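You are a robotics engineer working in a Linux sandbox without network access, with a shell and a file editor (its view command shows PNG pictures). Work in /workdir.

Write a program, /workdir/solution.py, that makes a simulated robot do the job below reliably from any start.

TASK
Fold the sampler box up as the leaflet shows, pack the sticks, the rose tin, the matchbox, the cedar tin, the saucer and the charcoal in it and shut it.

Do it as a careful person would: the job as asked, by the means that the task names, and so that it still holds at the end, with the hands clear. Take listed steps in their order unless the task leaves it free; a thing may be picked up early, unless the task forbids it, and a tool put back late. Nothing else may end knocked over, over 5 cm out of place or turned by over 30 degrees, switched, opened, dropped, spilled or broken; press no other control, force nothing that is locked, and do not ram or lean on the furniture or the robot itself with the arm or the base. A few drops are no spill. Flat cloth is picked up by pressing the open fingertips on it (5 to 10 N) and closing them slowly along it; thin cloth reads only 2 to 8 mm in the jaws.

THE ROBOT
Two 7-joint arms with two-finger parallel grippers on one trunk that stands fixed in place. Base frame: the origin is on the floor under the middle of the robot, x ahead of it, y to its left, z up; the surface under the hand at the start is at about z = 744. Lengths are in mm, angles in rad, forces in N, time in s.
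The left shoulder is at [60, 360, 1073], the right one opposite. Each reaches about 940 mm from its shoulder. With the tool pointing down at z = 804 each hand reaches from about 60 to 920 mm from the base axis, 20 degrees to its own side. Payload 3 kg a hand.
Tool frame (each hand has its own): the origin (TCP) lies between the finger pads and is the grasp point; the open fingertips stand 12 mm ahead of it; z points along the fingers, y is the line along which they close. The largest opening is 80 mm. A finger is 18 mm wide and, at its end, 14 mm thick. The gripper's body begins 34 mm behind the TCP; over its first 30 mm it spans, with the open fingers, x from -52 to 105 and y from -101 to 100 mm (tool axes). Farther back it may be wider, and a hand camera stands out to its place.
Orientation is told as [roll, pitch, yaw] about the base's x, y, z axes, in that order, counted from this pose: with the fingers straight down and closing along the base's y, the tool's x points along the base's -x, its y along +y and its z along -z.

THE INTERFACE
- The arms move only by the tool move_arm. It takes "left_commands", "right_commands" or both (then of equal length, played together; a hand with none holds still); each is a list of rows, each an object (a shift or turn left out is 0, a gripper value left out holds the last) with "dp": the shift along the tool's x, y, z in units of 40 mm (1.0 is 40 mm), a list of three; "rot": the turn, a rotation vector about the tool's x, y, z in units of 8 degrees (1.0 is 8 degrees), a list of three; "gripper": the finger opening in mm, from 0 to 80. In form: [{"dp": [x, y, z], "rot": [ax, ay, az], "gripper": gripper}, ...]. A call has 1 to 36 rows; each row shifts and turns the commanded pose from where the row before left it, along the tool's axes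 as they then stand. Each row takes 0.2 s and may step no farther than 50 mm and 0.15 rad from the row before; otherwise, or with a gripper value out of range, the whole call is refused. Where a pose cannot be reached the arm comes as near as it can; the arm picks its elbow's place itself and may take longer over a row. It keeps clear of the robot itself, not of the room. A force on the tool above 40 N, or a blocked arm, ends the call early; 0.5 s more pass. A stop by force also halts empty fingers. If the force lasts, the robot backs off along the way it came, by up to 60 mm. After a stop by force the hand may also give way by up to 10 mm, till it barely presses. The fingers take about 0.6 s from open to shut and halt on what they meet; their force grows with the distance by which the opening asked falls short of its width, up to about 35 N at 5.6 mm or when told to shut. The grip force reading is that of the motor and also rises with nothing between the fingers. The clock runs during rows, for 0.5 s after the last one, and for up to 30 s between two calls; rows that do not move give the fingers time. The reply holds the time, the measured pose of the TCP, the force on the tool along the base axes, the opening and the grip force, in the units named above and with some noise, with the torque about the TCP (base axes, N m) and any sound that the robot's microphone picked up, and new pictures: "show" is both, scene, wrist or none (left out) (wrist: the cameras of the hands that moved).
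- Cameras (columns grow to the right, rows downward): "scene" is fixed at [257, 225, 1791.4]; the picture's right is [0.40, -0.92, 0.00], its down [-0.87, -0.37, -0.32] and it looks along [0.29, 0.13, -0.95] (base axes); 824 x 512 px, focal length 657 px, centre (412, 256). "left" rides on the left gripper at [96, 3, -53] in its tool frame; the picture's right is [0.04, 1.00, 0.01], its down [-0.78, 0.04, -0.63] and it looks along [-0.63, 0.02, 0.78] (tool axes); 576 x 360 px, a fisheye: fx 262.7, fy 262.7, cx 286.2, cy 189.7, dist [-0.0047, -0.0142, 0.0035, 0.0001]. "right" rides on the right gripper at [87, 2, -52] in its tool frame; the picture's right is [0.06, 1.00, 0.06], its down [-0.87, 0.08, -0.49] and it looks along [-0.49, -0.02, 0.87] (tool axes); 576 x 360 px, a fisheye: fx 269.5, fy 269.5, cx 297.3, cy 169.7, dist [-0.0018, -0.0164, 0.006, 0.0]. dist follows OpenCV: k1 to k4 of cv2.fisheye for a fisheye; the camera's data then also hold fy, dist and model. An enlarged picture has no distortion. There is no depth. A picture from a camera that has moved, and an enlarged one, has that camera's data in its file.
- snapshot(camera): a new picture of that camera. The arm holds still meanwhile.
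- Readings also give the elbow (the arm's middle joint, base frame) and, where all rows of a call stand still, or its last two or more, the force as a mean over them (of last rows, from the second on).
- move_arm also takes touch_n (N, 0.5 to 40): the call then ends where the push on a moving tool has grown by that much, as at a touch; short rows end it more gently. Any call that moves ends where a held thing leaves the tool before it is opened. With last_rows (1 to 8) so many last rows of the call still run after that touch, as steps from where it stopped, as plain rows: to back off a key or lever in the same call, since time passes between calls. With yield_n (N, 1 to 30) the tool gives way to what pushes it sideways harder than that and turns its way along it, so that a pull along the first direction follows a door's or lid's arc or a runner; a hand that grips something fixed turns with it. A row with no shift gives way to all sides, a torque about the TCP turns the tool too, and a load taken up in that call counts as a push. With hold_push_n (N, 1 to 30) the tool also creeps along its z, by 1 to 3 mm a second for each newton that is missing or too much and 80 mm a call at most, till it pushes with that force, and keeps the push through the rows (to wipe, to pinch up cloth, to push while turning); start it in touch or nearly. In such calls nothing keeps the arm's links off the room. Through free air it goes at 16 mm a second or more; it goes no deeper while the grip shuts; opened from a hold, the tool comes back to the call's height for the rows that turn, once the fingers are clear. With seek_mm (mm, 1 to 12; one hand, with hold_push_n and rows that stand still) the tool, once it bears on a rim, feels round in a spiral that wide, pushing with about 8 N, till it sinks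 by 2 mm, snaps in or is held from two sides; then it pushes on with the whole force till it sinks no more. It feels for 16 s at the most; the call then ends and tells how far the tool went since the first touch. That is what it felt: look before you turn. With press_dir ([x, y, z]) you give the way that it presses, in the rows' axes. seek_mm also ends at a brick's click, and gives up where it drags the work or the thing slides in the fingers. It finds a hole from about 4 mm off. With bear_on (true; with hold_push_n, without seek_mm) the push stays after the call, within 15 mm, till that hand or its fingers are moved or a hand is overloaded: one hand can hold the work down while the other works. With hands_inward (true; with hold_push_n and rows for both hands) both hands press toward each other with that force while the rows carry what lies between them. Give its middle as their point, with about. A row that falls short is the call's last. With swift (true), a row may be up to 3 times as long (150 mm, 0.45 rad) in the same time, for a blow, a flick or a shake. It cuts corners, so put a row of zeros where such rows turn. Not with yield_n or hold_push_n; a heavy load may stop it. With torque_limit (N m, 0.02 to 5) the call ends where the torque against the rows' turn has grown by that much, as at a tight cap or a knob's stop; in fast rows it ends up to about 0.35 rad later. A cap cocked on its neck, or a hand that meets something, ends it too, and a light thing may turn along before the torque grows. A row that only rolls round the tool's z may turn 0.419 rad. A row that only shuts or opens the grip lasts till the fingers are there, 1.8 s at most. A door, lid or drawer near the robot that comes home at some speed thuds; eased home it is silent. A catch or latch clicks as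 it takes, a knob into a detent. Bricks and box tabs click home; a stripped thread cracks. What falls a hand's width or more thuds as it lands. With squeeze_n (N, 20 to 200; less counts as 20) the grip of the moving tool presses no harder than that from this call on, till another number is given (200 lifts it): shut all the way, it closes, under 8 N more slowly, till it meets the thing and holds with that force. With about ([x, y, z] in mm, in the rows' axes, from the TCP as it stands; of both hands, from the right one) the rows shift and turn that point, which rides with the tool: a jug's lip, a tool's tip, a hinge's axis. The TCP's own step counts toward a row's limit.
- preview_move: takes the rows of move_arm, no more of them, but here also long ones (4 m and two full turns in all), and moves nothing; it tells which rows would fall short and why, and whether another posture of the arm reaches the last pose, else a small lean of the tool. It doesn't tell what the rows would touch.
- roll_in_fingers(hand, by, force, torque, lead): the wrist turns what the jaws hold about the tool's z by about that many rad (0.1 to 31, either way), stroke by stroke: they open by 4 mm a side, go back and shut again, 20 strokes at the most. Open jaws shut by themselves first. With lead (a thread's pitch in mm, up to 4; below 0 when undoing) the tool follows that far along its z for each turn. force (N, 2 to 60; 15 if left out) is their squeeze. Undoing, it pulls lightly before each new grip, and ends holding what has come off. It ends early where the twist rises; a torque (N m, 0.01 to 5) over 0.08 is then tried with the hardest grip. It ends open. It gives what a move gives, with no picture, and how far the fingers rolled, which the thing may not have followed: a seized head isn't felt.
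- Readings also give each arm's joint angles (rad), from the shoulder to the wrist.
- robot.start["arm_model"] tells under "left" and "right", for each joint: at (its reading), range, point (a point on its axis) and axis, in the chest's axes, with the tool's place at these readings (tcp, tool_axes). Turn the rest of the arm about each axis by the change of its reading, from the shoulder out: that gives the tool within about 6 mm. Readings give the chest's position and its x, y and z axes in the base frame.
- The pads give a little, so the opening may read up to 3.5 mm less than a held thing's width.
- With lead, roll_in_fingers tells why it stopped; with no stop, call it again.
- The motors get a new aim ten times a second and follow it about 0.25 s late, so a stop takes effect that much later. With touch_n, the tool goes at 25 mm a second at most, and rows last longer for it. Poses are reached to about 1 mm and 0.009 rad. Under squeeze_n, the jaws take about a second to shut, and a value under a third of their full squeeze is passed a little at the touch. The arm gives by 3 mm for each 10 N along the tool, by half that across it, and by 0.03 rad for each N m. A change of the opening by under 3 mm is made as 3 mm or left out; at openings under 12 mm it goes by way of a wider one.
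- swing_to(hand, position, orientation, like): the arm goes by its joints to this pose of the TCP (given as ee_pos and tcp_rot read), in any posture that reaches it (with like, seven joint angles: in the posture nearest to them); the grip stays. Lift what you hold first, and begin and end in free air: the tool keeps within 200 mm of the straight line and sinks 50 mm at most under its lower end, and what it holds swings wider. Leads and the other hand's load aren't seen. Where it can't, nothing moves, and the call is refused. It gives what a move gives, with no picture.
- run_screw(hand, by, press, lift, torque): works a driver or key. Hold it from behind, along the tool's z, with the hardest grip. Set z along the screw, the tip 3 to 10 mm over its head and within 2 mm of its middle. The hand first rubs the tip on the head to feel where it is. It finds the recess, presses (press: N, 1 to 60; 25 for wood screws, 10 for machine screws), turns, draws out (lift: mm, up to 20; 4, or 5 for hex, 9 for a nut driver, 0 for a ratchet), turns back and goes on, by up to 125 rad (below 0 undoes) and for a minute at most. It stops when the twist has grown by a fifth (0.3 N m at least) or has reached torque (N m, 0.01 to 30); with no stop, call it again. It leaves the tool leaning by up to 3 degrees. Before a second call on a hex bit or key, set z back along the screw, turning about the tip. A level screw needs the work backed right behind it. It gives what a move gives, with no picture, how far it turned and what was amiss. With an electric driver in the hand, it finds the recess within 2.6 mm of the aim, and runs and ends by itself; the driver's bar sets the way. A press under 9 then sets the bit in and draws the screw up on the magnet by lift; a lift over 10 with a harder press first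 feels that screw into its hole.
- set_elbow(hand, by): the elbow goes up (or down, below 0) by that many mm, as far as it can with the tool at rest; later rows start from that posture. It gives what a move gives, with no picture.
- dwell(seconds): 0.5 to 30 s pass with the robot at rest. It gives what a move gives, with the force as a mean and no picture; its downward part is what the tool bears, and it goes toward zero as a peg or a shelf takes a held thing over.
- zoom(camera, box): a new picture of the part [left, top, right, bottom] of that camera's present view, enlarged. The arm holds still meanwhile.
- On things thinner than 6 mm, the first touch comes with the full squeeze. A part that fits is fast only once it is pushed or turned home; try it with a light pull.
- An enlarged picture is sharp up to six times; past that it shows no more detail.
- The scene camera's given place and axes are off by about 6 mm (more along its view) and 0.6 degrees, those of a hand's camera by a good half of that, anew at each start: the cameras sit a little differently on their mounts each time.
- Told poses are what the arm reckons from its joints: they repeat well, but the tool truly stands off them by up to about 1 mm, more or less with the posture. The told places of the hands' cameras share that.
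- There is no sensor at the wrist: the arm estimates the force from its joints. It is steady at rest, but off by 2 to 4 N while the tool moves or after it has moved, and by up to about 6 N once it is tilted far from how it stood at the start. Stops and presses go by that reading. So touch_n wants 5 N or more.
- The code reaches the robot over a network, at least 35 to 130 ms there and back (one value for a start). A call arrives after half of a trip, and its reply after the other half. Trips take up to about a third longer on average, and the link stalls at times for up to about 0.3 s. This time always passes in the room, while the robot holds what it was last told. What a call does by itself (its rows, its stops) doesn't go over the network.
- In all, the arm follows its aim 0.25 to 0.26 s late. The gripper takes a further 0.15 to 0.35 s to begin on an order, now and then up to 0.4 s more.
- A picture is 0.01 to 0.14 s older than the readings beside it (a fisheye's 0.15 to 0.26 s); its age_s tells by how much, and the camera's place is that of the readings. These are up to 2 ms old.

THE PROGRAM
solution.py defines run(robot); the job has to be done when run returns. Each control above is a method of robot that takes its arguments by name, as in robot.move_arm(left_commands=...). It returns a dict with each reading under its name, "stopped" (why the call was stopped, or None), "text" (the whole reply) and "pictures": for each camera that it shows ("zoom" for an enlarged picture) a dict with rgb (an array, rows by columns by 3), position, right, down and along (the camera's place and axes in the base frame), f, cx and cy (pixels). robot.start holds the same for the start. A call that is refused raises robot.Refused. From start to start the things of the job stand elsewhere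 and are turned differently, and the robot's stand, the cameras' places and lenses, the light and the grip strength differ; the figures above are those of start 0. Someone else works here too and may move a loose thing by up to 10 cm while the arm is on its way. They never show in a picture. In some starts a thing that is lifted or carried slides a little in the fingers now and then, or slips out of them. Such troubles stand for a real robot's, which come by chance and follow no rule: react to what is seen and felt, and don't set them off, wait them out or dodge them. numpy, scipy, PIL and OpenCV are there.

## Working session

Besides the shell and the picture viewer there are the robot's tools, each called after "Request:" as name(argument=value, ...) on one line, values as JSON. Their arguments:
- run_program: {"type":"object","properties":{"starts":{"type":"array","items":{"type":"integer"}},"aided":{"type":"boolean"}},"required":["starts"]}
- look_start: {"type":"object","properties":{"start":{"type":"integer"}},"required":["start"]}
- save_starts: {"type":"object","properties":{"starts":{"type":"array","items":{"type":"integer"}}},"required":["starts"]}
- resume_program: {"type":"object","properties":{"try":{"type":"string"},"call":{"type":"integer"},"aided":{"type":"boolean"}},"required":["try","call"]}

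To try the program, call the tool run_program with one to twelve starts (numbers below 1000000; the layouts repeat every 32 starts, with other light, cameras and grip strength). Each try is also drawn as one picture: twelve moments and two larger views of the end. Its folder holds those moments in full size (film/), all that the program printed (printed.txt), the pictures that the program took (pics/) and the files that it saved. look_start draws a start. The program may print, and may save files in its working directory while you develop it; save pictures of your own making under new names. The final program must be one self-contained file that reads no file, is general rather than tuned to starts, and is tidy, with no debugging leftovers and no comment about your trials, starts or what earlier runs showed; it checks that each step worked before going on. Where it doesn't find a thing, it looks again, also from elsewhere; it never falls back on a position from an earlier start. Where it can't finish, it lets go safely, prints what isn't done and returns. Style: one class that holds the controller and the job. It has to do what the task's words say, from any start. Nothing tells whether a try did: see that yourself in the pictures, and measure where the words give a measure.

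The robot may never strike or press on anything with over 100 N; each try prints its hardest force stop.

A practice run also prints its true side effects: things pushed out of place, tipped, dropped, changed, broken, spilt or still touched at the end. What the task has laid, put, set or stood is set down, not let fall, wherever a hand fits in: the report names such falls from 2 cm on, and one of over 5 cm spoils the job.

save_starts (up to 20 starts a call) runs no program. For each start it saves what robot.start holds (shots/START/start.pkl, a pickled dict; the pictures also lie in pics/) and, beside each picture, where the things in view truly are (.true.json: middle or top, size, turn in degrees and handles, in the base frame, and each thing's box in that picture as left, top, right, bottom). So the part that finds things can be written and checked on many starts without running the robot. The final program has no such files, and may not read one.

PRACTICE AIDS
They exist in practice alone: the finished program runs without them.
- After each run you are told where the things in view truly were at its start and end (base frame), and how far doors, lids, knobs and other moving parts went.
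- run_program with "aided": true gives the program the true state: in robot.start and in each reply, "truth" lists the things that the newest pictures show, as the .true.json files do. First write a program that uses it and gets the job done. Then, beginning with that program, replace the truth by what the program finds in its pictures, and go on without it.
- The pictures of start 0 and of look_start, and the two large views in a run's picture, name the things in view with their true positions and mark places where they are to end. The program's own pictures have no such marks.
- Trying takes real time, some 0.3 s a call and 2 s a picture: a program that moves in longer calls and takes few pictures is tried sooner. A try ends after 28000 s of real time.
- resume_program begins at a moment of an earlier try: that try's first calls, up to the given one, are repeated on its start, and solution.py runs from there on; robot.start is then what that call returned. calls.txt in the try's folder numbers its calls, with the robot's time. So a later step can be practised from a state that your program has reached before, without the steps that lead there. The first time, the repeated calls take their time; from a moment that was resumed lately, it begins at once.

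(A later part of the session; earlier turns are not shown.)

```bash
cd /workdir && cat src/e_job.py src/h_main.py
```

```text
# ---------------------------------------------------------------------------------------------
# The job
# ---------------------------------------------------------------------------------------------

# Ways of the fingers round an ear. The longer a crease is held, the less it springs back.
BACK_EAR_WAY = [(121, 123), (70, 119), (52, 105), (45, 82), (52, 68), *[(62, 59)] * 8, (45, 82), (45, 120)]
FRONT_EAR_WAY = [(121, 123), (70, 119), (52, 105), (45, 82), (52, 68), *[(60, 59)] * 3, (45, 82), (45, 120)]
LEANING_EAR_WAY = [(136, 122), (86, 118), (61, 100), (59, 78), (61, 100), (76, 135)]
WORK_SPACE = 160                        # from the leaflet's right end; any farther left, the left hand gets among other things
FREED = 90                              # the room that is gained on the table as the front wall is rolled up
SWING_HEIGHT = 160                      # a swinging hand may sink by 50 mm and must still clear the box


class Setback(Exception):
    """A move or a step did not go as it should."""


class Shortfall(Setback):
    """An arm does not get to a pose from its present posture."""


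class BoxJob:
    """Moves the two arms, keeps track of the box and the things, and does the job."""

    def __init__(self, robot):
        self.robot = robot
        self.reading = robot.start
        self.arms = {hand: arm_of(robot.start, hand) for hand in HANDS}
        self.aim = {hand: self.measured(hand) for hand in HANDS}
        self.jaws = {hand: 80.0 for hand in HANDS}
        self.errors = {name: np.zeros(6) for name in (*HANDS, 'scene')}
        self.palettes = {name: [vec(0, 0.03), vec(0.12, 0.28)] for name in self.errors}
        self.holds = dict.fromkeys(HANDS)       # per hand: what it holds, and the TCP's height and the opening as it took it
        self.box = None
        self.loose = [name for name in HINGES if name != 'wall top']        # the hinges that are measured
        self.edge = None                        # a point on the table's edge, and the yaw across the table
        self.leaflet = None                     # its right end, along that edge
        self.station = None                     # the box's place of work, along that edge
        self.leeway = 0                         # how much farther to the right there is room for it
        self.clicks = 0                         # how many tabs have been heard to go home
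        self.things = {}                        # those still to be packed, where they were last seen
        self.astray = {}                        # those to be looked for where they left the hand
        self.tried = []                         # the places and yaws of grasps that came to nothing
        self.packed = {}                        # those in their places, in the box frame

    # ----- Moving -----------------------------------------------------------------------------

    def measured(self, hand):
        axes = Rotation.from_euler('xyz', self.reading[hand + '_tcp_rot']).as_matrix() @ DOWN
        return vec(*self.reading[hand + '_ee_pos']), axes

    def joints(self, hand):
        return vec(*self.reading[hand + '_joint angles'])

    def opening(self, hand):
        return self.reading[hand + '_grip_width']

    def force(self, hand):
        return vec(*self.reading[hand + '_wrist_force'])

    def to_base(self, point):
        return vec(self.box['x'], self.box['y'], self.box['z']) + rz(self.box['yaw']) @ vec(*point)

    def to_box(self, point):
        return rz(-self.box['yaw']) @ (point - self.to_base((0, 0, 0)))

    def pose(self, point, turned, at=(0, 0, TIP), grip=None):
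        """The pose that puts the tool's point `at` on a point of the box frame.

        `turned` is the turn, in the box's axes, from fingers down and closing along Y.
        """
        axes = rz(self.box['yaw']) @ turned @ DOWN
        return self.to_base(point) - axes @ vec(*at), axes, grip

    def move(self, left=(), right=(), stride=40, twist=8, hold=0, **options):
        """Leads one hand or both through their poses, in rows of at most `stride` and `twist`."""
        ways = {hand: way for hand, way in zip(HANDS, (left, right)) if way}
        tracks = {hand: [(*self.aim[hand], self.jaws[hand])] for hand in ways}
        for goals in zip(*ways.values()):
            count = max(steps_between(tracks[hand][-1], goal, stride, twist) for hand, goal in zip(ways, goals))
            for hand, goal in zip(ways, goals):
                last = tracks[hand][-1]
                widen = 0 if goal[2] is None else goal[2] - last[2]
                tracks[hand] += [(*between(last, goal, k / count), last[2] + widen * k / count)
                                 for k in range(1, count + 1)]
        moving = [hand for hand, track in tracks.items() if any((row[0] != track[0][0]).any() for row in track)]
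        if 'right' in moving:
            self.keep_off_wall(tracks['right'])
        for track in tracks.values():
            track += track[-1:] * hold
        while len(track) > 1:
            rows = {}
            for hand, track in tracks.items():
                rows[hand + '_commands'] = [
                    dict(dp=(a[1].T @ (b[0] - a[0]) / 40).tolist(), rot=(np.degrees(rotvec(a[1].T @ b[1])) / 8).tolist(),
                         gripper=float(np.clip(b[2], 0, 80))) for a, b in zip(track, track[1:37])]
                del track[:len(rows[hand + '_commands'])]
                self.aim[hand], self.jaws[hand] = track[0][:2], track[0][2]
            self.reading = self.robot.move_arm(**rows, **options)
            self.clicks += self.reading['text'].count('click')
            stopped = self.reading['stopped']
            short = [hand for hand in moving if self.fell_short(hand)]
            for hand in HANDS if stopped else short:
                self.aim[hand] = self.measured(hand)
            if stopped and 'left the tool' in stopped:
                if any(self.holds[hand] and self.opening(hand) < 1.2 or self.carries(hand) for hand in ways):
                    raise Setback('something slipped out of the fingers')
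                return self.move(**{hand: way[-1:] for hand, way in ways.items()},
                                 stride=stride, twist=twist, hold=hold, **options)
            if stopped and 'touch_n' in options:
                break
            if stopped or short:
                raise Setback(stopped) if stopped else Shortfall(f'the {short[0]} hand fell short')
        return self.reading

    def keep_off_wall(self, poses):
        """Raises the right elbow first, where following the poses would swing it out to the wall."""
        arm = self.arms['right']
        for _ in range(4):
            postures = [self.joints('right')[None]]
            for pose in poses[2::3] + poses[-1:]:
                postures.append(solve(arm, postures[-1], pose, 3)[0])
            room = off_wall(arm, balls(arm, np.vstack(postures)), 3)
            if room.min() > min(0, room[0] - 0.05):
                return
            self.reading = self.robot.set_elbow(hand='right', by=20)
        raise Shortfall('the right elbow would meet the wall')

    def carries(self, hand):
        return bool(self.holds[hand]) and self.holds[hand][0] in THINGS

    def fell_short(self, hand):
        miss = np.linalg.norm(self.measured(hand)[0] - self.aim[hand][0])
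        return hand + ' hand out of reach' in self.reading['text'] or miss > 4 + np.linalg.norm(self.force(hand)) / 2

    def go(self, hand, *poses, **options):
        return self.move(**{hand: poses}, **options)

    def withdraw(self, hand, *poses, **options):
        """Leads a hand away from the work, as far as its arm's posture allows."""
        with suppress(Shortfall):
            self.go(hand, *poses, **options)

    def shifted(self, hand, shift):
        """The hand's aim, shifted along the box's axes."""
        return self.aim[hand][0] + rz(self.box['yaw']) @ vec(*shift), self.aim[hand][1], None

    def grip(self, hand, opening, hold=2, **options):
        self.jaws[hand] = opening
        self.go(hand, self.shifted(hand, (0, 0, 0)), hold=hold, **options)
        return self.opening(hand)

    def touch(self, hand, pose, force=8, stride=4):
        """Goes toward the pose, slowly; tells whether the hand met something on the way."""
        return bool(self.go(hand, pose, stride=stride, touch_n=force)['stopped'])

    def close_on(self, hand, name, width, most=None, squeeze=200):
        """Shuts the jaws. They count as holding from the outset, since they may grip even if the call is stopped."""
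        before, height = self.jaws[hand], self.measured(hand)[0][2]
        self.holds[hand] = name, height, width
        found = self.grip(hand, 0, squeeze_n=squeeze)
        if not max(width - 5, width / 2) < found < (most or 1.1 * width + 2.5):
            self.release(hand, before - found)
            raise Setback(f'the {name} is not between the fingers')
        self.holds[hand] = name, self.measured(hand)[0][2], found

    def pinch(self, hand, name, width, pose, *later):
        """Takes a wall of the box between the fingers, unless they hold it already."""
        if self.holds[hand]:
            return
        self.travel(hand, backed(pose, 45), pose, *later)
        self.go(hand, backed(pose, 35, width + 24), hold=1)
        if self.touch(hand, pose, 12, 5):
            raise Setback(f'the fingers struck the {name}')
        self.close_on(hand, name, width)

    def release(self, hand, widen=25):
        if self.carries(hand):
            self.lose(self.holds[hand][0], self.measured(hand)[0])
        self.holds[hand] = None
        self.grip(hand, min(self.opening(hand) + widen, 80), hold=1, squeeze_n=200)

    def travel(self, hand, *poses, beside=None, height=SWING_HEIGHT):
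        """Brings the hand above the first pose, in a posture from which it can follow them all.

        `beside` is a pose that the other hand is to take meanwhile.
        """
        rise = max(self.box['z'] + height - self.aim[hand][0][2], 0)
        lifted = raised(self.aim[hand], rise)
        if rise > SWING_HEIGHT:
            self.withdraw(hand, raised(self.aim[hand], rise / 2))
        if np.linalg.norm(self.in_open(lifted)[0] - self.aim[hand][0]) > 5:
            self.withdraw(hand, lifted, self.in_open(lifted))
        route = self.route(poses, height)
        position, axes = between(self.aim[hand], route[0], 0.5)
        detour = self.within_reach(hand, (vec(380, position[1], self.box['z'] + 280), axes, None))
        if not self.swing(hand, route, beside) and not (self.swing(hand, [detour]) and self.swing(hand, route, beside)):
            raise Setback(f'the {hand} arm has no posture for the next move')
        if np.linalg.norm(route[1][0] - route[0][0]) > 1:
            self.go(hand, route[1])

    def swing(self, hand, route, beside=None):
        """Swings the arm to the route's first pose; tells whether there was a way to it, clear of the walls.

        A hand that could not be lifted first must not sink on the way.
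        """
        height = self.aim[hand][0][2]
        lowest = height - 10 if height < self.box['z'] + SWING_HEIGHT - 20 else 0
        for posture, _ in self.postures(hand, route, beside)[:12]:
            places, axes, _, _ = forward(self.arms[hand], np.linspace(self.joints(hand), posture, 16)[2:])
            if self.leaflet is not None and (self.wall_gap(zip(places, axes)) < 0 or places[:, 2].min() < lowest):
                continue
            with suppress(self.robot.Refused):
                self.reading = self.robot.swing_to(
                    hand=hand, position=route[0][0].tolist(), like=posture.tolist(),
                    orientation=Rotation.from_matrix(route[0][1] @ DOWN).as_euler('xyz').tolist())
                self.aim[hand] = route[0][:2]
                if self.reading['stopped'] or self.fell_short(hand):
                    self.aim[hand] = self.measured(hand)
                    raise Setback(f'the {hand} arm was stopped on its way')
                return True
        return False

    def postures(self, hand, route, beside=None):
        other = balls(self.arms[OTHER[hand]], self.joints(OTHER[hand])[None], beside)
        return good_postures(self.arms[hand], self.joints(hand), route, other)

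    def route(self, poses, height=SWING_HEIGHT):
        above = raised(poses[0], max(self.box['z'] + height - poses[0][0][2], 0))
        return [self.in_open(above), above, *poses]

    def in_open(self, pose):
        """The nearest pose at that height where the hand may turn without meeting the leaflet or a wall."""
        if self.leaflet is None:
            return raised(pose, 0)
        depth, along, height = self.on_table(pose[0])
        depth = min(depth, LEAFLET_FOOT - 115 + LEAFLET_SLOPE * height, TABLE_DEPTH - 140)
        return self.table_point(depth, max(along, self.leaflet - TABLE_END + 140), height), pose[1], None

    def walls(self, margin=6):
        """The wall behind the table, the wall at its right end, and the leaflet."""
        walls = [[(-1, 0, 0, -TABLE_DEPTH)], [(0, 1, 0, self.leaflet - TABLE_END)],
                 [(-0.84, 0, 0.84 * LEAFLET_SLOPE, -0.84 * LEAFLET_FOOT), (0, -1, 0, -self.leaflet), (0, 0, 1, 270)]]
        return [placed(wall + vec(0, 0, 0, margin), self.edge[0], rz(self.edge[1])) for wall in walls]

    def wall_gap(self, poses):
        return least_gap(np.vstack([pose[0] + BODY_POINTS @ pose[1].T for pose in poses]), self.walls())

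    def ease(self, hand, poses):
        """How comfortably the arm can follow the poses, clear of the walls: 1 is ample, 0 is not at all."""
        room = self.wall_gap(poses)
        return min(self.reach_ease(hand, poses), room / 15) if room > 0 else 0

    def reach_ease(self, hand, poses):
        if min(spare_reach(self.arms[hand], pose) for pose in poses) < 5:
            return 0
        postures = good_postures(self.arms[hand], self.joints(hand), self.route(poses))
        return max((worst for _, worst in postures[:3]), default=0)

    def park(self, hand):
        place = vec(380, 540 if hand == 'left' else -300, self.box['z'] + 250)
        wall = self.arms[hand]['wall']
        pose = self.within_reach(hand, (place + wall[:3] * max(0, 200 + wall[3] - wall[:3] @ place), DOWN, None))
        if np.linalg.norm(self.aim[hand][0] - pose[0]) > 10:
            self.travel(hand, pose)

    def within_reach(self, hand, pose):
        """A pose in free air, brought nearer to the shoulder or farther from it as need be."""
        away = (pose[0] - self.arms[hand]['point'][0]) * (1, 1, 0)
        poses = [(pose[0] + shift * away / np.linalg.norm(away), *pose[1:]) for shift in sorted(range(-500, 300, 5), key=abs)]
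        return next((pose for pose in poses if 30 < spare_reach(self.arms[hand], pose) < 395), pose)

    def lean_to_reach(self, hand, pose_at, leans):
        """The smallest of the leans that brings pose_at(lean) in easy reach, or else nearest to it."""
        return min(leans, key=lambda lean: (max(abs(spare_reach(self.arms[hand], pose_at(lean)) - 207), 193), abs(lean)))

    # ----- Looking ----------------------------------------------------------------------------

    def hands_now(self):
        return [solid for hand in HANDS for solid in hand_solids(self.measured(hand), self.opening(hand))]

    def contents(self):
        return [dict(thing, foot=self.to_base(thing['foot']), yaw=thing['yaw'] + self.box['yaw']) for thing in self.packed.values()]

    def view(self, name, picture=None):
        """A picture, with what is needed to fit the box to it."""
        picture = picture or self.robot.snapshot(camera=name)['pictures'][name]
        blockers = self.hands_now() + [thing_solid(thing, 3) for thing in self.contents() if self.box['back wall'] < 60]
        palette = palette_of(corrected(picture, self.errors[name]), self.box, blockers, self.palettes[name])
        if self.leaflet is None or np.allclose(palette, self.palettes[name], atol=0.35 * math.dist(*self.palettes[name])):
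            self.palettes[name] = palette
        return dict(picture, name=name, blockers=blockers, palette=self.palettes[name],
                    materials=materials(picture['rgb'], self.palettes[name]),
                    brightness=picture['rgb'][..., 1:].mean(2, dtype=np.float32))

    def look(self, *hands, expect=None, widely=False):
        """Measures the box anew. `expect` holds guesses for the hinges that have just been moved.

        Returns the share of the box's edges that are seen where they should be.
        """
        def fitted(hinges, trials, doubt):
            slack = dict(x=8, y=8, yaw=4, **{name: 15 if name in hinges else 2 for name in self.loose})
            box = search_box(samples, self.box, trials, 0.12 if widely else 0.5)
            box, _, share = fit_box(views, box, slack, self.errors)
            return share - doubt + agreement(samples, box) / 500 / len(views), share, box

        self.box.update(expect or {})
        views = [self.view(hand) for hand in hands]
        samples = area_samples(self.cameras(views))
        moved = [name for name in self.loose if widely or name in (expect or {})]
        fits = [fitted(moved, [], 0)]
        if moved:
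            fits.append(fitted(moved, hinge_trials(moved), 0.02))
        if widely or best_of(*fits)[1] < 0.4:
            fits.append(fitted(self.loose, place_trials(self.loose), 0 if widely else 0.15))
        _, share, self.box = best_of(*fits)
        return share

    def cameras(self, views):
        return [corrected(view, self.errors[view['name']]) for view in views]

    def require(self, name, low, high=180):
        if not low <= self.box[name] <= high:
            raise Setback(f'the {name} stands at {self.box[name]:.0f} degrees')

    def review(self):
        """Looks at the whole box from above, without counting on what was known of it."""
        for shift in (0, 60, -60):
            known, before = self.box, self.to_base((0, 0, 0))
            for hand, y, yaw in (('left', 230, -90), ('right', -110, 90)):
                self.travel(hand, self.within_reach(hand, self.pose((-20, y + shift, 270), rz(yaw))), height=270)
            self.move(*[[raised(self.aim[hand], 0, 80)] for hand in HANDS], hold=1)
            if self.look(*HANDS, widely=True) < 0.4:
                self.box = known
            elif np.linalg.norm(self.to_box(before)) < 30:
                return
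        raise Setback('the box is not seen well enough')

    def on_table(self, points):
        """Points of the base frame as depth behind the table's edge, way along it to the left, and height."""
        return (points - self.edge[0]) @ rz(self.edge[1])

    def table_point(self, depth, along, height=0):
        return self.edge[0] + rz(self.edge[1]) @ vec(depth, along, height)

    def from_edge(self, point=(0, 0, 0)):
        """How far a point of the box frame lies behind the table's edge."""
        return self.on_table(self.to_base(point))[0]

    def locate_blank(self):
        for shift in (150, 150, -300):
            pictures = {name: self.robot.snapshot(camera=name)['pictures'][name] for name in self.errors}
            score, self.box = best_of(*[find_blank(picture, 742) for picture in pictures.values()])
            if score > 0.33:
                views = [self.view(name, pictures[name]) for name in HANDS]
                self.box = fit_box(views, self.box, dict(x=30, y=30, z=6, yaw=3), self.errors, reaches=(45, 30, 20, 12, 8))[0]
                return
            self.go('left', (self.aim['left'][0] + vec(0, shift, 0), self.aim['left'][1], None), hold=1)
        raise Setback('the blank is nowhere to be seen')

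    def survey(self):
        """Finds the blank, the table's height and edge, and how the hands' cameras really sit."""
        self.locate_blank()
        views = []
        for x, yaw, height in ((-70, 0, 150), (0, 90, 180), (10, 180, 150), (0, 90, 100)):
            for hand, y, sign in (('left', 200, -1), ('right', -130, 1)):
                self.travel(hand, self.within_reach(hand, self.pose((x, y, height), rz(sign * yaw))), height=100)
            self.reading = self.robot.dwell(seconds=0.5)
            views += [self.view(hand) for hand in HANDS]
        cameras = dict.fromkeys(HANDS, vec(4, 4, 4, 0.5, 0.5, 0.5))
        self.box = fit_box(views, self.box, dict(x=10, y=10, z=8, yaw=2), self.errors, cameras, (25, 14, 8, 4, 2))[0]
        self.go('left', self.pose((30, 200, 14), rz(-90), grip=0))
        if not self.touch('left', self.pose((30, 200, -8), rz(-90)), 7, 0.8):
            raise Setback('the table is not felt where it is seen')
        self.box['z'] = self.measured('left')[0][2] - TIP - CARD
        self.go('left', self.pose((30, 200, 100), rz(-90)))
        self.box, self.errors, share = fit_box(views, self.box, dict(x=5, y=5, yaw=1), self.errors, cameras)
        support, *self.edge = find_table_edge(self.cameras(views[2:6]), self.box)
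        if share < 0.5 or support < 20:
            raise Setback('the blank or the edge of the table is not seen well enough')
        self.leaflet = find_leaflet(self.cameras(views), self.edge)
        self.arms['right']['wall'], = self.walls()[1]
        self.station = self.on_table(self.to_base((0, 0, 0)))[1]
        self.shift_station(50, WORK_SPACE + FREED)

    def shift_station(self, most, bound):
        """Takes the place of work to the right: toward the middle between the arms, and within bounds."""
        shift = max(np.clip(self.table_point(95, self.station)[1] - 100, 0, most), self.station - self.leaflet - bound)
        self.station -= shift
        return shift


    # ----- The whole job ----------------------------------------------------------------------

    def let_go(self):
        """Sets down what the hands hold and lifts them clear."""
        self.reading = self.robot.dwell(seconds=1)
        for hand in sorted(HANDS, key=lambda hand: (bool(self.holds[hand]), self.force(hand)[2])):
            if self.holds[hand]:
                _, height, width = self.holds[hand]
                if self.aim[hand][0][2] > height + 1 and self.opening(hand) > max(1.2, width - 8):
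                    self.touch(hand, raised(self.aim[hand], height - self.aim[hand][0][2]), 7, 2)
                self.release(hand, 6 if self.carries(hand) else 40)
            if self.box and self.aim[hand][0][2] < self.box['z'] + 200:
                self.withdraw(hand, backed(self.aim[hand], 45), stride=8)

    def attempt(self, name, step, tries=5):
        """Does a step; after a setback it lets go, looks at the box afresh and tries again."""
        for count in range(tries):
            try:
                if count:
                    self.let_go()
                if count and self.leaflet is not None:
                    self.review()
                step()
                return True
            except (Setback, self.robot.Refused) as setback:
                self.report(name, setback)
        return False

    def report(self, name, setback):
        print(f'{name}: {setback}')

    def steps(self):
        return {
            'find the blank': self.survey,
            'clear space': self.clear_space,
            'raise the near side': self.raise_near_side,
            'raise the far side': self.raise_far_side,
            'fold the front ears': self.fold_front_ears,
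            'fold the front wall': self.fold_front_wall,
            'fold the back ears': self.fold_back_ears,
            'raise the back wall': self.raise_back_wall,
            'lay the lid flat': self.lay_lid_flat,
            'fold the far wing': partial(self.stand_up, 'far wing', True),
            'fold the near wing': partial(self.stand_up, 'near wing', True),
            'fold the flap': partial(self.stand_up, 'flap', False),
            'set the box ready': self.set_for_packing,
            **{f'pack the {name}': partial(self.pack, name) for name in THINGS},
            'shut the lid': self.shut_lid,
        }

    def work(self):
        steps = self.steps()
        for name in list(steps):
            if not self.attempt(name, steps[name]):
                print('Not done: ' + ', '.join(steps) + '.')
                with suppress(Setback, self.robot.Refused):
                    self.let_go()
                return
            del steps[name]


def run(robot):
    BoxJob(robot).work()
```

```bash
cd /workdir && cat dev/build; echo ----; cat dev/x.py; echo ----; cat dev/hook.py; echo ---; grep -n MARK runs/114_start435/log.txt | cut -c1-100; sed -n 455,490p runs/129_start563/calls.txt | cut -c1-150; cat runs/129_start563/printed.txt
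```

```text
#!/bin/bash
# build [final] | build [TRY CALL [NEXTSTEP]] ; env STOP=step, X=extra.py
cd /workdir
if [ "$1" = final ]; then cat src/*.py > solution.py; else cat src/*.py dev/hook.py $X > solution.py
[ -n "$MF" ] && echo "MAXFAIL=$MF" >> solution.py
[ -n "$STOP" ] && echo "STOP='$STOP'" >> solution.py
[ -n "$2" ] && python3 -c "
import pickle
s=pickle.loads(pickle.load(open('runs/$1/states.pkl','rb'))[$2])
if '$3': s['next']='$3'
print('STATE=',repr(pickle.dumps(s)))" >> solution.py; fi
python3 -m py_compile solution.py
----
_pack=Dev.pack
def pack(s,n):
    if not getattr(s,'synced',0):
        s.synced=1; s.aim={h:s.measured(h) for h in HANDS}; s.jaws={h:float(round(s.opening(h))) for h in HANDS}; s.box.update(x=551.,y=110.); s.lose('saucer',s.things['saucer']['foot']); raise Setback('sync')
    _pack(s,n)
Dev.pack=pack
def kow(s,poses):
    arm=s.arms['right']; P=[s.joints('right')[None]]
    for pose in poses[2::3]+poses[-1:]: P.append(solve(arm,P[-1],pose,3)[0])
    B=balls(arm,np.vstack(P)); room=off_wall(arm,B,3)
    if room.min()<.3: s.p('  W',room.round(2).tolist(),s.joints('right').round(2).tolist(),((B[0]@arm['wall'][:3]-arm['wall'][3]-B[1])[[0,-1],:7]).round().tolist(),f0(poses[0][0]),f0(poses[-1][0]))
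    try: BoxJob.keep_off_wall(s,poses)
    except Setback: B=balls(arm,s.joints('right')[None]); s.p('  W refused',s.joints('right').round(2).tolist(),((B[0]@arm['wall'][:3]-arm['wall'][3]-B[1])[0,:7]).round().tolist()); raise
Dev.keep_off_wall=kow
----


# ---- dev only ----
import pickle, time, traceback, sys
np.set_printoptions(suppress=True, precision=1, linewidth=200)
STATE=None; STOP=None; MAXFAIL=3
TN={'near side':'left side','far side':'right side','near front ear':'left front ear','far front ear':'right front ear','near back ear':'left back ear','far back ear':'right back ear','near wing':'left lid wing','far wing':'right lid wing','flap':'lid flap'}
SH={n:''.join(w[0] for w in n.split()).upper() if ' ' in n else n for n in HINGES}; SH['far wing']='FWg'; SH['near wing']='NWg'
f1=lambda v:'['+' '.join('%.1f'%x for x in v)+']'
f0=lambda v:'['+' '.join('%.0f'%x for x in v)+']'
class Counted:
    def __init__(s,robot,n): s._r=robot; s.n=n; s.start=robot.start; s.Refused=robot.Refused; s.truth={}; s.seen=set(); s.take(robot.start); s.log=open('log.txt','w')
    def p(s,*a): print(*a,file=s.log,flush=True)
    def take(s,r):
        for t in r.get('truth') or []: s.truth[t['name']]=t; s.seen.add(t['name'])
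    def __getattr__(s,k):
        f=getattr(s._r,k)
        def g(**kw):
            s.n+=1
            pre=s.__dict__.get('last',s.start)
            try: r=f(**kw)
            except s.Refused as e: s.p('  ! refused',k,str(e)[:200]); raise
            s.take(r)
            if 'left_joint angles' in r: s.last=r
            if k=='move_arm' and 'arms' in s.__dict__ and not r['stopped']:
                for h in HANDS:
                    rows=kw.get(h+'_commands')
                    if not rows: continue
                    arm=s.arms[h]; q=vec(*pre[h+'_joint angles'])[None]; p,R=[a[0] for a in forward(arm,q)[:2]]
                    for row in rows:
                        p=p+R@vec(*row['dp'])*40; R=R@rotation(np.radians(8*vec(*row['rot'])))
                        if any(row['dp']) or any(row['rot']): q=solve(arm,q,(p,R),2)[0]
                    if abs(q[0]-r[h+'_joint angles']).max()>0.12: s.p('  ! DRIFT #%d'%s.n,h[0],pre[h+'_joint angles'],'pred',q[0].round(2).tolist(),'got',r[h+'_joint angles'])
            if k in ('move_arm','swing_to'):
                extra=[l for l in r['text'].split('\n') if not l.startswith(('time','left_','right_','chest','left joints','right joints','stops so far','stopped in'))]
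                if extra: s.p('  ! #%d'%s.n,str(extra)[:260])
            return r
        return g
class Dev(BoxJob):
    def p(s,*a): s.robot.p(*a)
    def where(s):
        f=sys._getframe(2)
        while f.f_code.co_name in ('go','grip','move','travel','touch','release','close_on'): f=f.f_back
        return '%s:%d'%(f.f_code.co_name[:14],f.f_lineno-f.f_code.co_firstlineno)
    def hand(s,h):
        p,R=s.measured(h); return '%s%s F%s w%.1f'%(h[0],f0(s.to_box(p+R[:,2]*12)),f0(rz(-s.box['yaw'])@s.force(h)),s.opening(h))
    def move(s,left=(),right=(),**k):
        try: return super().move(left,right,**k)
        finally: s.p('    m #%d'%s.robot.n,s.where(),*[s.hand(h) for h,w in zip(HANDS,(left,right)) if w or np.linalg.norm(s.force(h))>7],'c%.0f'%clearance(*[balls(s.arms[h],s.joints(h)[None]) for h in HANDS])[0])
    def travel(s,h,*a,**k):
        super().travel(h,*a,**k); s.p('    m #%d travel'%s.robot.n,s.hand(h),f1(s.reading[h+'_joint angles']),f0(s.reading[h+'_elbow']))
    def view(s,name,picture=None):
        v=super().view(name,picture); s.robot.views=getattr(s.robot,'__dict__').get('views',[])+[v]; return v
    def note(s,tag,extra=''):
        T=s.robot.truth; seen=s.robot.seen; o=[]
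        if 'sampler box' in seen:
            t=T['sampler box']; o.append('err%s y%.1f'%(f1(s.to_box(vec(*t['centre']))-(0,0,1.5)),t['yaw']-s.box['yaw'])+(' TILT%d'%t['tilt'] if t['tilt'] else ''))
        for n in HINGES:
            k='sampler box '+TN.get(n,n); t=T[k]['now'] if k in seen else None
            shown=s.robot.__dict__.setdefault('shown',{}); old=shown.get(n,(0,0)); cur=(s.box[n],old[1] if t is None else t)
            if max(abs(cur[0]-old[0]),abs(cur[1]-old[1]))>2.5: shown[n]=cur; o.append('%s=%.0f'%(SH[n],s.box[n])+('' if t is not None and abs(t-s.box[n])<1.6 else '?' if t is None else '(%.0f)'%t))
        s.p('  L #%d'%s.robot.n,tag,extra,*o)
        V=s.robot.__dict__.get('views',[]); ims=[]
        for v in V:
            cam=corrected(v,s.errors[v['name']]); im=v['rgb'].copy(); ids,px,nr,kind=expected_edges(cam,s.box,v['blockers']); off=seek_edges(v,px,nr,kind,np.full(len(px),4.))
            for p,o_ in zip(px,off): cv2.circle(im,tuple(np.int32(p*16).tolist()),14,(0,255,0) if abs(o_)<3 else (0,80,255),-1,shift=4)
            cv2.putText(im,'%d %s'%(s.robot.n,tag),(4,14),0,.5,(255,255,0),1); ims.append(cv2.resize(im,(576,360)))
        if ims: cv2.imwrite('fit%03d.jpg'%s.robot.n,np.hstack(ims[-4:])[:,:,::-1])
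        if V: pickle.dump(dict(views=[{k:x for k,x in v.items() if k not in ('materials','brightness')} for v in V],box=s.box,before=getattr(s,'before',None),errors=s.errors,edge=s.edge,truth={k:T[k] for k in seen}),open('look%03d.pkl'%s.robot.n,'wb'))
        s.robot.views=[]; s.robot.seen=set()
    def look(s,*hands,**k):
        s.robot.seen=set(); s.robot.views=[]; b=dict(s.box); s.before=(b,k); r=super().look(*hands,**k)
        s.note(s.where(),'%.2f mv%s'%(r,f0([*(rz(-b['yaw'])@vec(s.box['x']-b['x'],s.box['y']-b['y'],0))[:2],s.box['yaw']-b['yaw']]))); return r
    def terr(s,t):
        T=s.robot.truth.get(t['name'])
        if not T or t['name'] not in s.robot.seen: return t['name'][:3]+'?'
        return t['name'][:3]+f1(rz(-s.box['yaw'])@(vec(*T['centre'])-t['foot']-(0,0,t['size'][2]/2)))+('' if is_round(t) else 'y%.0f'%wrap(T['yaw']-t['yaw'],180))+(' TILT%d'%T['tilt'] if T['tilt'] else '')
    def keep(s,kind,**k):
        V=s.robot.__dict__.get('views',[])
        if V: pickle.dump(dict(view={a:x for a,x in s.cameras(V[-1:])[0].items() if a not in ('materials','brightness')},box=s.box,truth={a:s.robot.truth[a] for a in s.robot.seen},**k),open('%s%03d.pkl'%(kind,s.robot.n),'wb'))
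        s.robot.views=[]; s.robot.seen=set()
    def spot_things(s,names):
        try: super().spot_things(names)
        finally: s.p('  S #%d'%s.robot.n,*[s.terr(s.things[n]) for n in names if n in s.things]); s.keep('spot')
    def look_at(s,h,seen):
        s.robot.seen=set(); t=seen
        try: t=super().look_at(h,seen); return t
        finally: s.p('  A #%d'%s.robot.n,h[0],s.terr(t),'mv%.0f'%np.linalg.norm(t['foot']-seen['foot'])); s.keep('at',seen=seen,thing=t)
    def close_on(s,h,*a,**k):
        super().close_on(h,*a,**k); s.took=s.measured(h)
    def slide_in_hand(s,h,taken):
        s.robot.seen=set(); o=super().slide_in_hand(h,taken); t=taken[1]; p,R=s.measured(h); Q=R@s.took[1].T
        held=dict(t,foot=p+Q@(t['foot']-s.took[0]),yaw=t['yaw']+np.degrees(rotvec(Q)[2]))
        s.p('  H #%d'%s.robot.n,f1(rz(-s.box['yaw'])@o),s.terr(dict(held,foot=held['foot']+o)),'w%.1f'%s.opening(h)); s.keep('held',thing=held,pose=s.measured(h)); return o
    def report(s,name,e):
        print(name,e); s.p('!! SETBACK',str(e)[:150],[(f.name,f.lineno) for f in traceback.extract_tb(e.__traceback__)[1:] if f.lineno<Counted.take.__code__.co_firstlineno][:4])
        if s.box: s.peek('setback',*HANDS,'scene')
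        s.fails=getattr(s,'fails',0)+1
        if s.fails>MAXFAIL: raise RuntimeError('dev stop')
    def pack(s,n):
        super().pack(n); C={t['name']:t for t in s.contents()}; s.p('  P #%d'%s.robot.n,f1(s.packed[n]['foot'][:2]-PLACES[n][0]),*[s.terr(C[k]) for k in (s.packed if len(s.packed)==6 else [n])]); s.keep('packed',things=C)
    def find_astray(s,n):
        s.robot.seen=set(); s.robot.views=[]; d=s.astray[n]; t0=time.time()
        try: super().find_astray(n)
        finally:
            t=s.things.get(n); s.p('  F #%d'%s.robot.n,n,'%.0fs'%(time.time()-t0),*([s.terr(t),f0(s.to_box(t['foot'])),f0(t['size']),t.get('aslant')] if t else ['not found']))
            pickle.dump(dict(views=[{a:x for a,x in c.items() if a not in ('materials','brightness')} for c in s.cameras(s.robot.views)],job={a:b for a,b in s.__dict__.items() if a not in ('robot','reading')},dropped=d,truth={a:s.robot.truth[a] for a in s.robot.seen}),open('astray%03d.pkl'%s.robot.n,'wb')); s.robot.views=[]
    def survey(s):
        super().survey(); s.note('survey','edge %.0f skew %.1f leaf %.0f'%(s.from_edge(),s.box['yaw']-s.edge[1],s.leaflet)+('(%s)'%f0(s.on_table(vec(*s.robot.truth['box leaflet']['centre']))[:2]-(0,210)) if 'box leaflet' in s.robot.truth else ''))
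def run(robot):
    st=pickle.loads(STATE) if STATE else None
    robot=Counted(robot,st['n'] if st else 0); states={}
    if st: job=Dev.__new__(Dev); job.__dict__.update(st['job']); job.robot=robot; job.reading=robot.start; job.arms['right']['wall'],=job.walls()[1]
    else: job=Dev(robot)
    t0=time.time(); robot.arms=job.arms; job.__dict__.setdefault('clicks',0); job.__dict__.setdefault('leeway',0); job.__dict__.setdefault('astray',{})
    if isinstance(job.packed,list): L=job.packed; job.packed={}; [job.check_place(job.things[n],job.things[n]) for n in L]
    job.__dict__.setdefault('loose',[n for n in HINGES if n not in LOCKED])
    try:
        for k,(name,step) in enumerate(job.steps().items()):
            key=name.replace(' the ',' ').replace(' ','_')
            if st and key!=st['next'] and not states: continue
            if k and (states or not st): job.reading=robot.dwell(seconds=0.5)
            states[robot.n]=pickle.dumps(dict(n=robot.n,next=key,job={a:b for a,b in job.__dict__.items() if a not in ('robot','reading')}))
            robot.p('==',key,'MARK',robot.n,'%.0fs'%(time.time()-t0))
            if key==STOP: break
            if not job.attempt(name,step): raise RuntimeError('gave up')
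        else:
            job.reading=robot.dwell(seconds=0.5); robot.p('== END MARK',robot.n,'%.0fs'%(time.time()-t0))
            states[robot.n]=pickle.dumps(dict(n=robot.n,next=None,job={a:b for a,b in job.__dict__.items() if a not in ('robot','reading')}))
    except Exception as e:
        robot.p('!! FAIL',repr(e),[(f.name,f.lineno) for f in traceback.extract_tb(e.__traceback__)[1:]])
        for h in HANDS: robot.p('  ! q',h,job.reading[h+'_joint angles'])
        robot.views=[]; robot.seen=set(); [job.view(n) for n in (*HANDS,'scene')]; job.note('fail')
    finally: pickle.dump(states,open('states.pkl','wb'))
def peek(s,tag,*cams):
    s.robot.seen=set(); s.robot.views=[]; [s.view(c) for c in cams or HANDS]; s.note(tag)
Dev.peek=peek
---
1:== find_blank MARK 0 0s
14:== clear_space MARK 27 37s
51:== raise_near_side MARK 68 131s
74:== raise_far_side MARK 94 174s
91:== fold_front_ears MARK 116 224s
108:== fold_front_wall MARK 137 287s
147:== fold_back_ears MARK 179 394s
173:== raise_back_wall MARK 207 465s
189:== lay_lid_flat MARK 226 520s
199:== fold_far_wing MARK 237 559s
219:== fold_near_wing MARK 258 606s
239:== fold_flap MARK 279 653s
256:== set_box_ready MARK 297 691s
265:== pack_sticks MARK 308 705s
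342:== pack_rose_tin MARK 396 868s
364:== pack_matchbox MARK 419 899s
385:== pack_cedar_tin MARK 441 927s
407:== pack_saucer MARK 464 962s
428:== pack_charcoal MARK 486 992s
449:== shut_lid MARK 508 1016s
480:== END MARK 543 1077s
455 728.5 s move_arm
456 728.6 s snapshot
457 730.2 s move_arm
458 730.3 s snapshot
459 732.8 s move_arm
460 734.4 s dwell
461 735.9 s move_arm
462 737.7 s move_arm
463 738.7 s move_arm
464 741.7 s swing_to
465 743.3 s move_arm
466 745.0 s swing_to
467 747.0 s move_arm
468 747.1 s snapshot
469 747.2 s snapshot
470 755.2 s swing_to
471 758.1 s swing_to
472 759.1 s move_arm
473 759.2 s snapshot
474 761.9 s swing_to
475 763.0 s move_arm
476 763.1 s snapshot
477 765.9 s swing_to
478 766.9 s move_arm
479 767.0 s snapshot
480 782.0 s swing_to
481 783.2 s move_arm
482 783.3 s snapshot
483 784.7 s move_arm
484 788.2 s move_arm
485 790.8 s move_arm
486 790.9 s snapshot
487 792.7 s dwell
488 793.9 s move_arm
489 795.7 s move_arm
490 796.7 s move_arm
fold the far wing: stopped in row 3 (right hand): the force on the tool passed its limit at 40 N (the readings are from after the stop); the commanded pose is now the measured one
set the box ready: stopped in row 3 (right hand): the force on the tool passed its limit at 40 N (the readings are from after the stop); the commanded pose is now the measured one
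pack the charcoal: something slipped out of the fingers
pack the charcoal: the charcoal is not held by its middle
pack the charcoal: the charcoal is not held by its middle
pack the charcoal: the charcoal is not held by its middle
pack the charcoal: the charcoal is not held by its middle
Not done: pack the charcoal, shut the lid.
```

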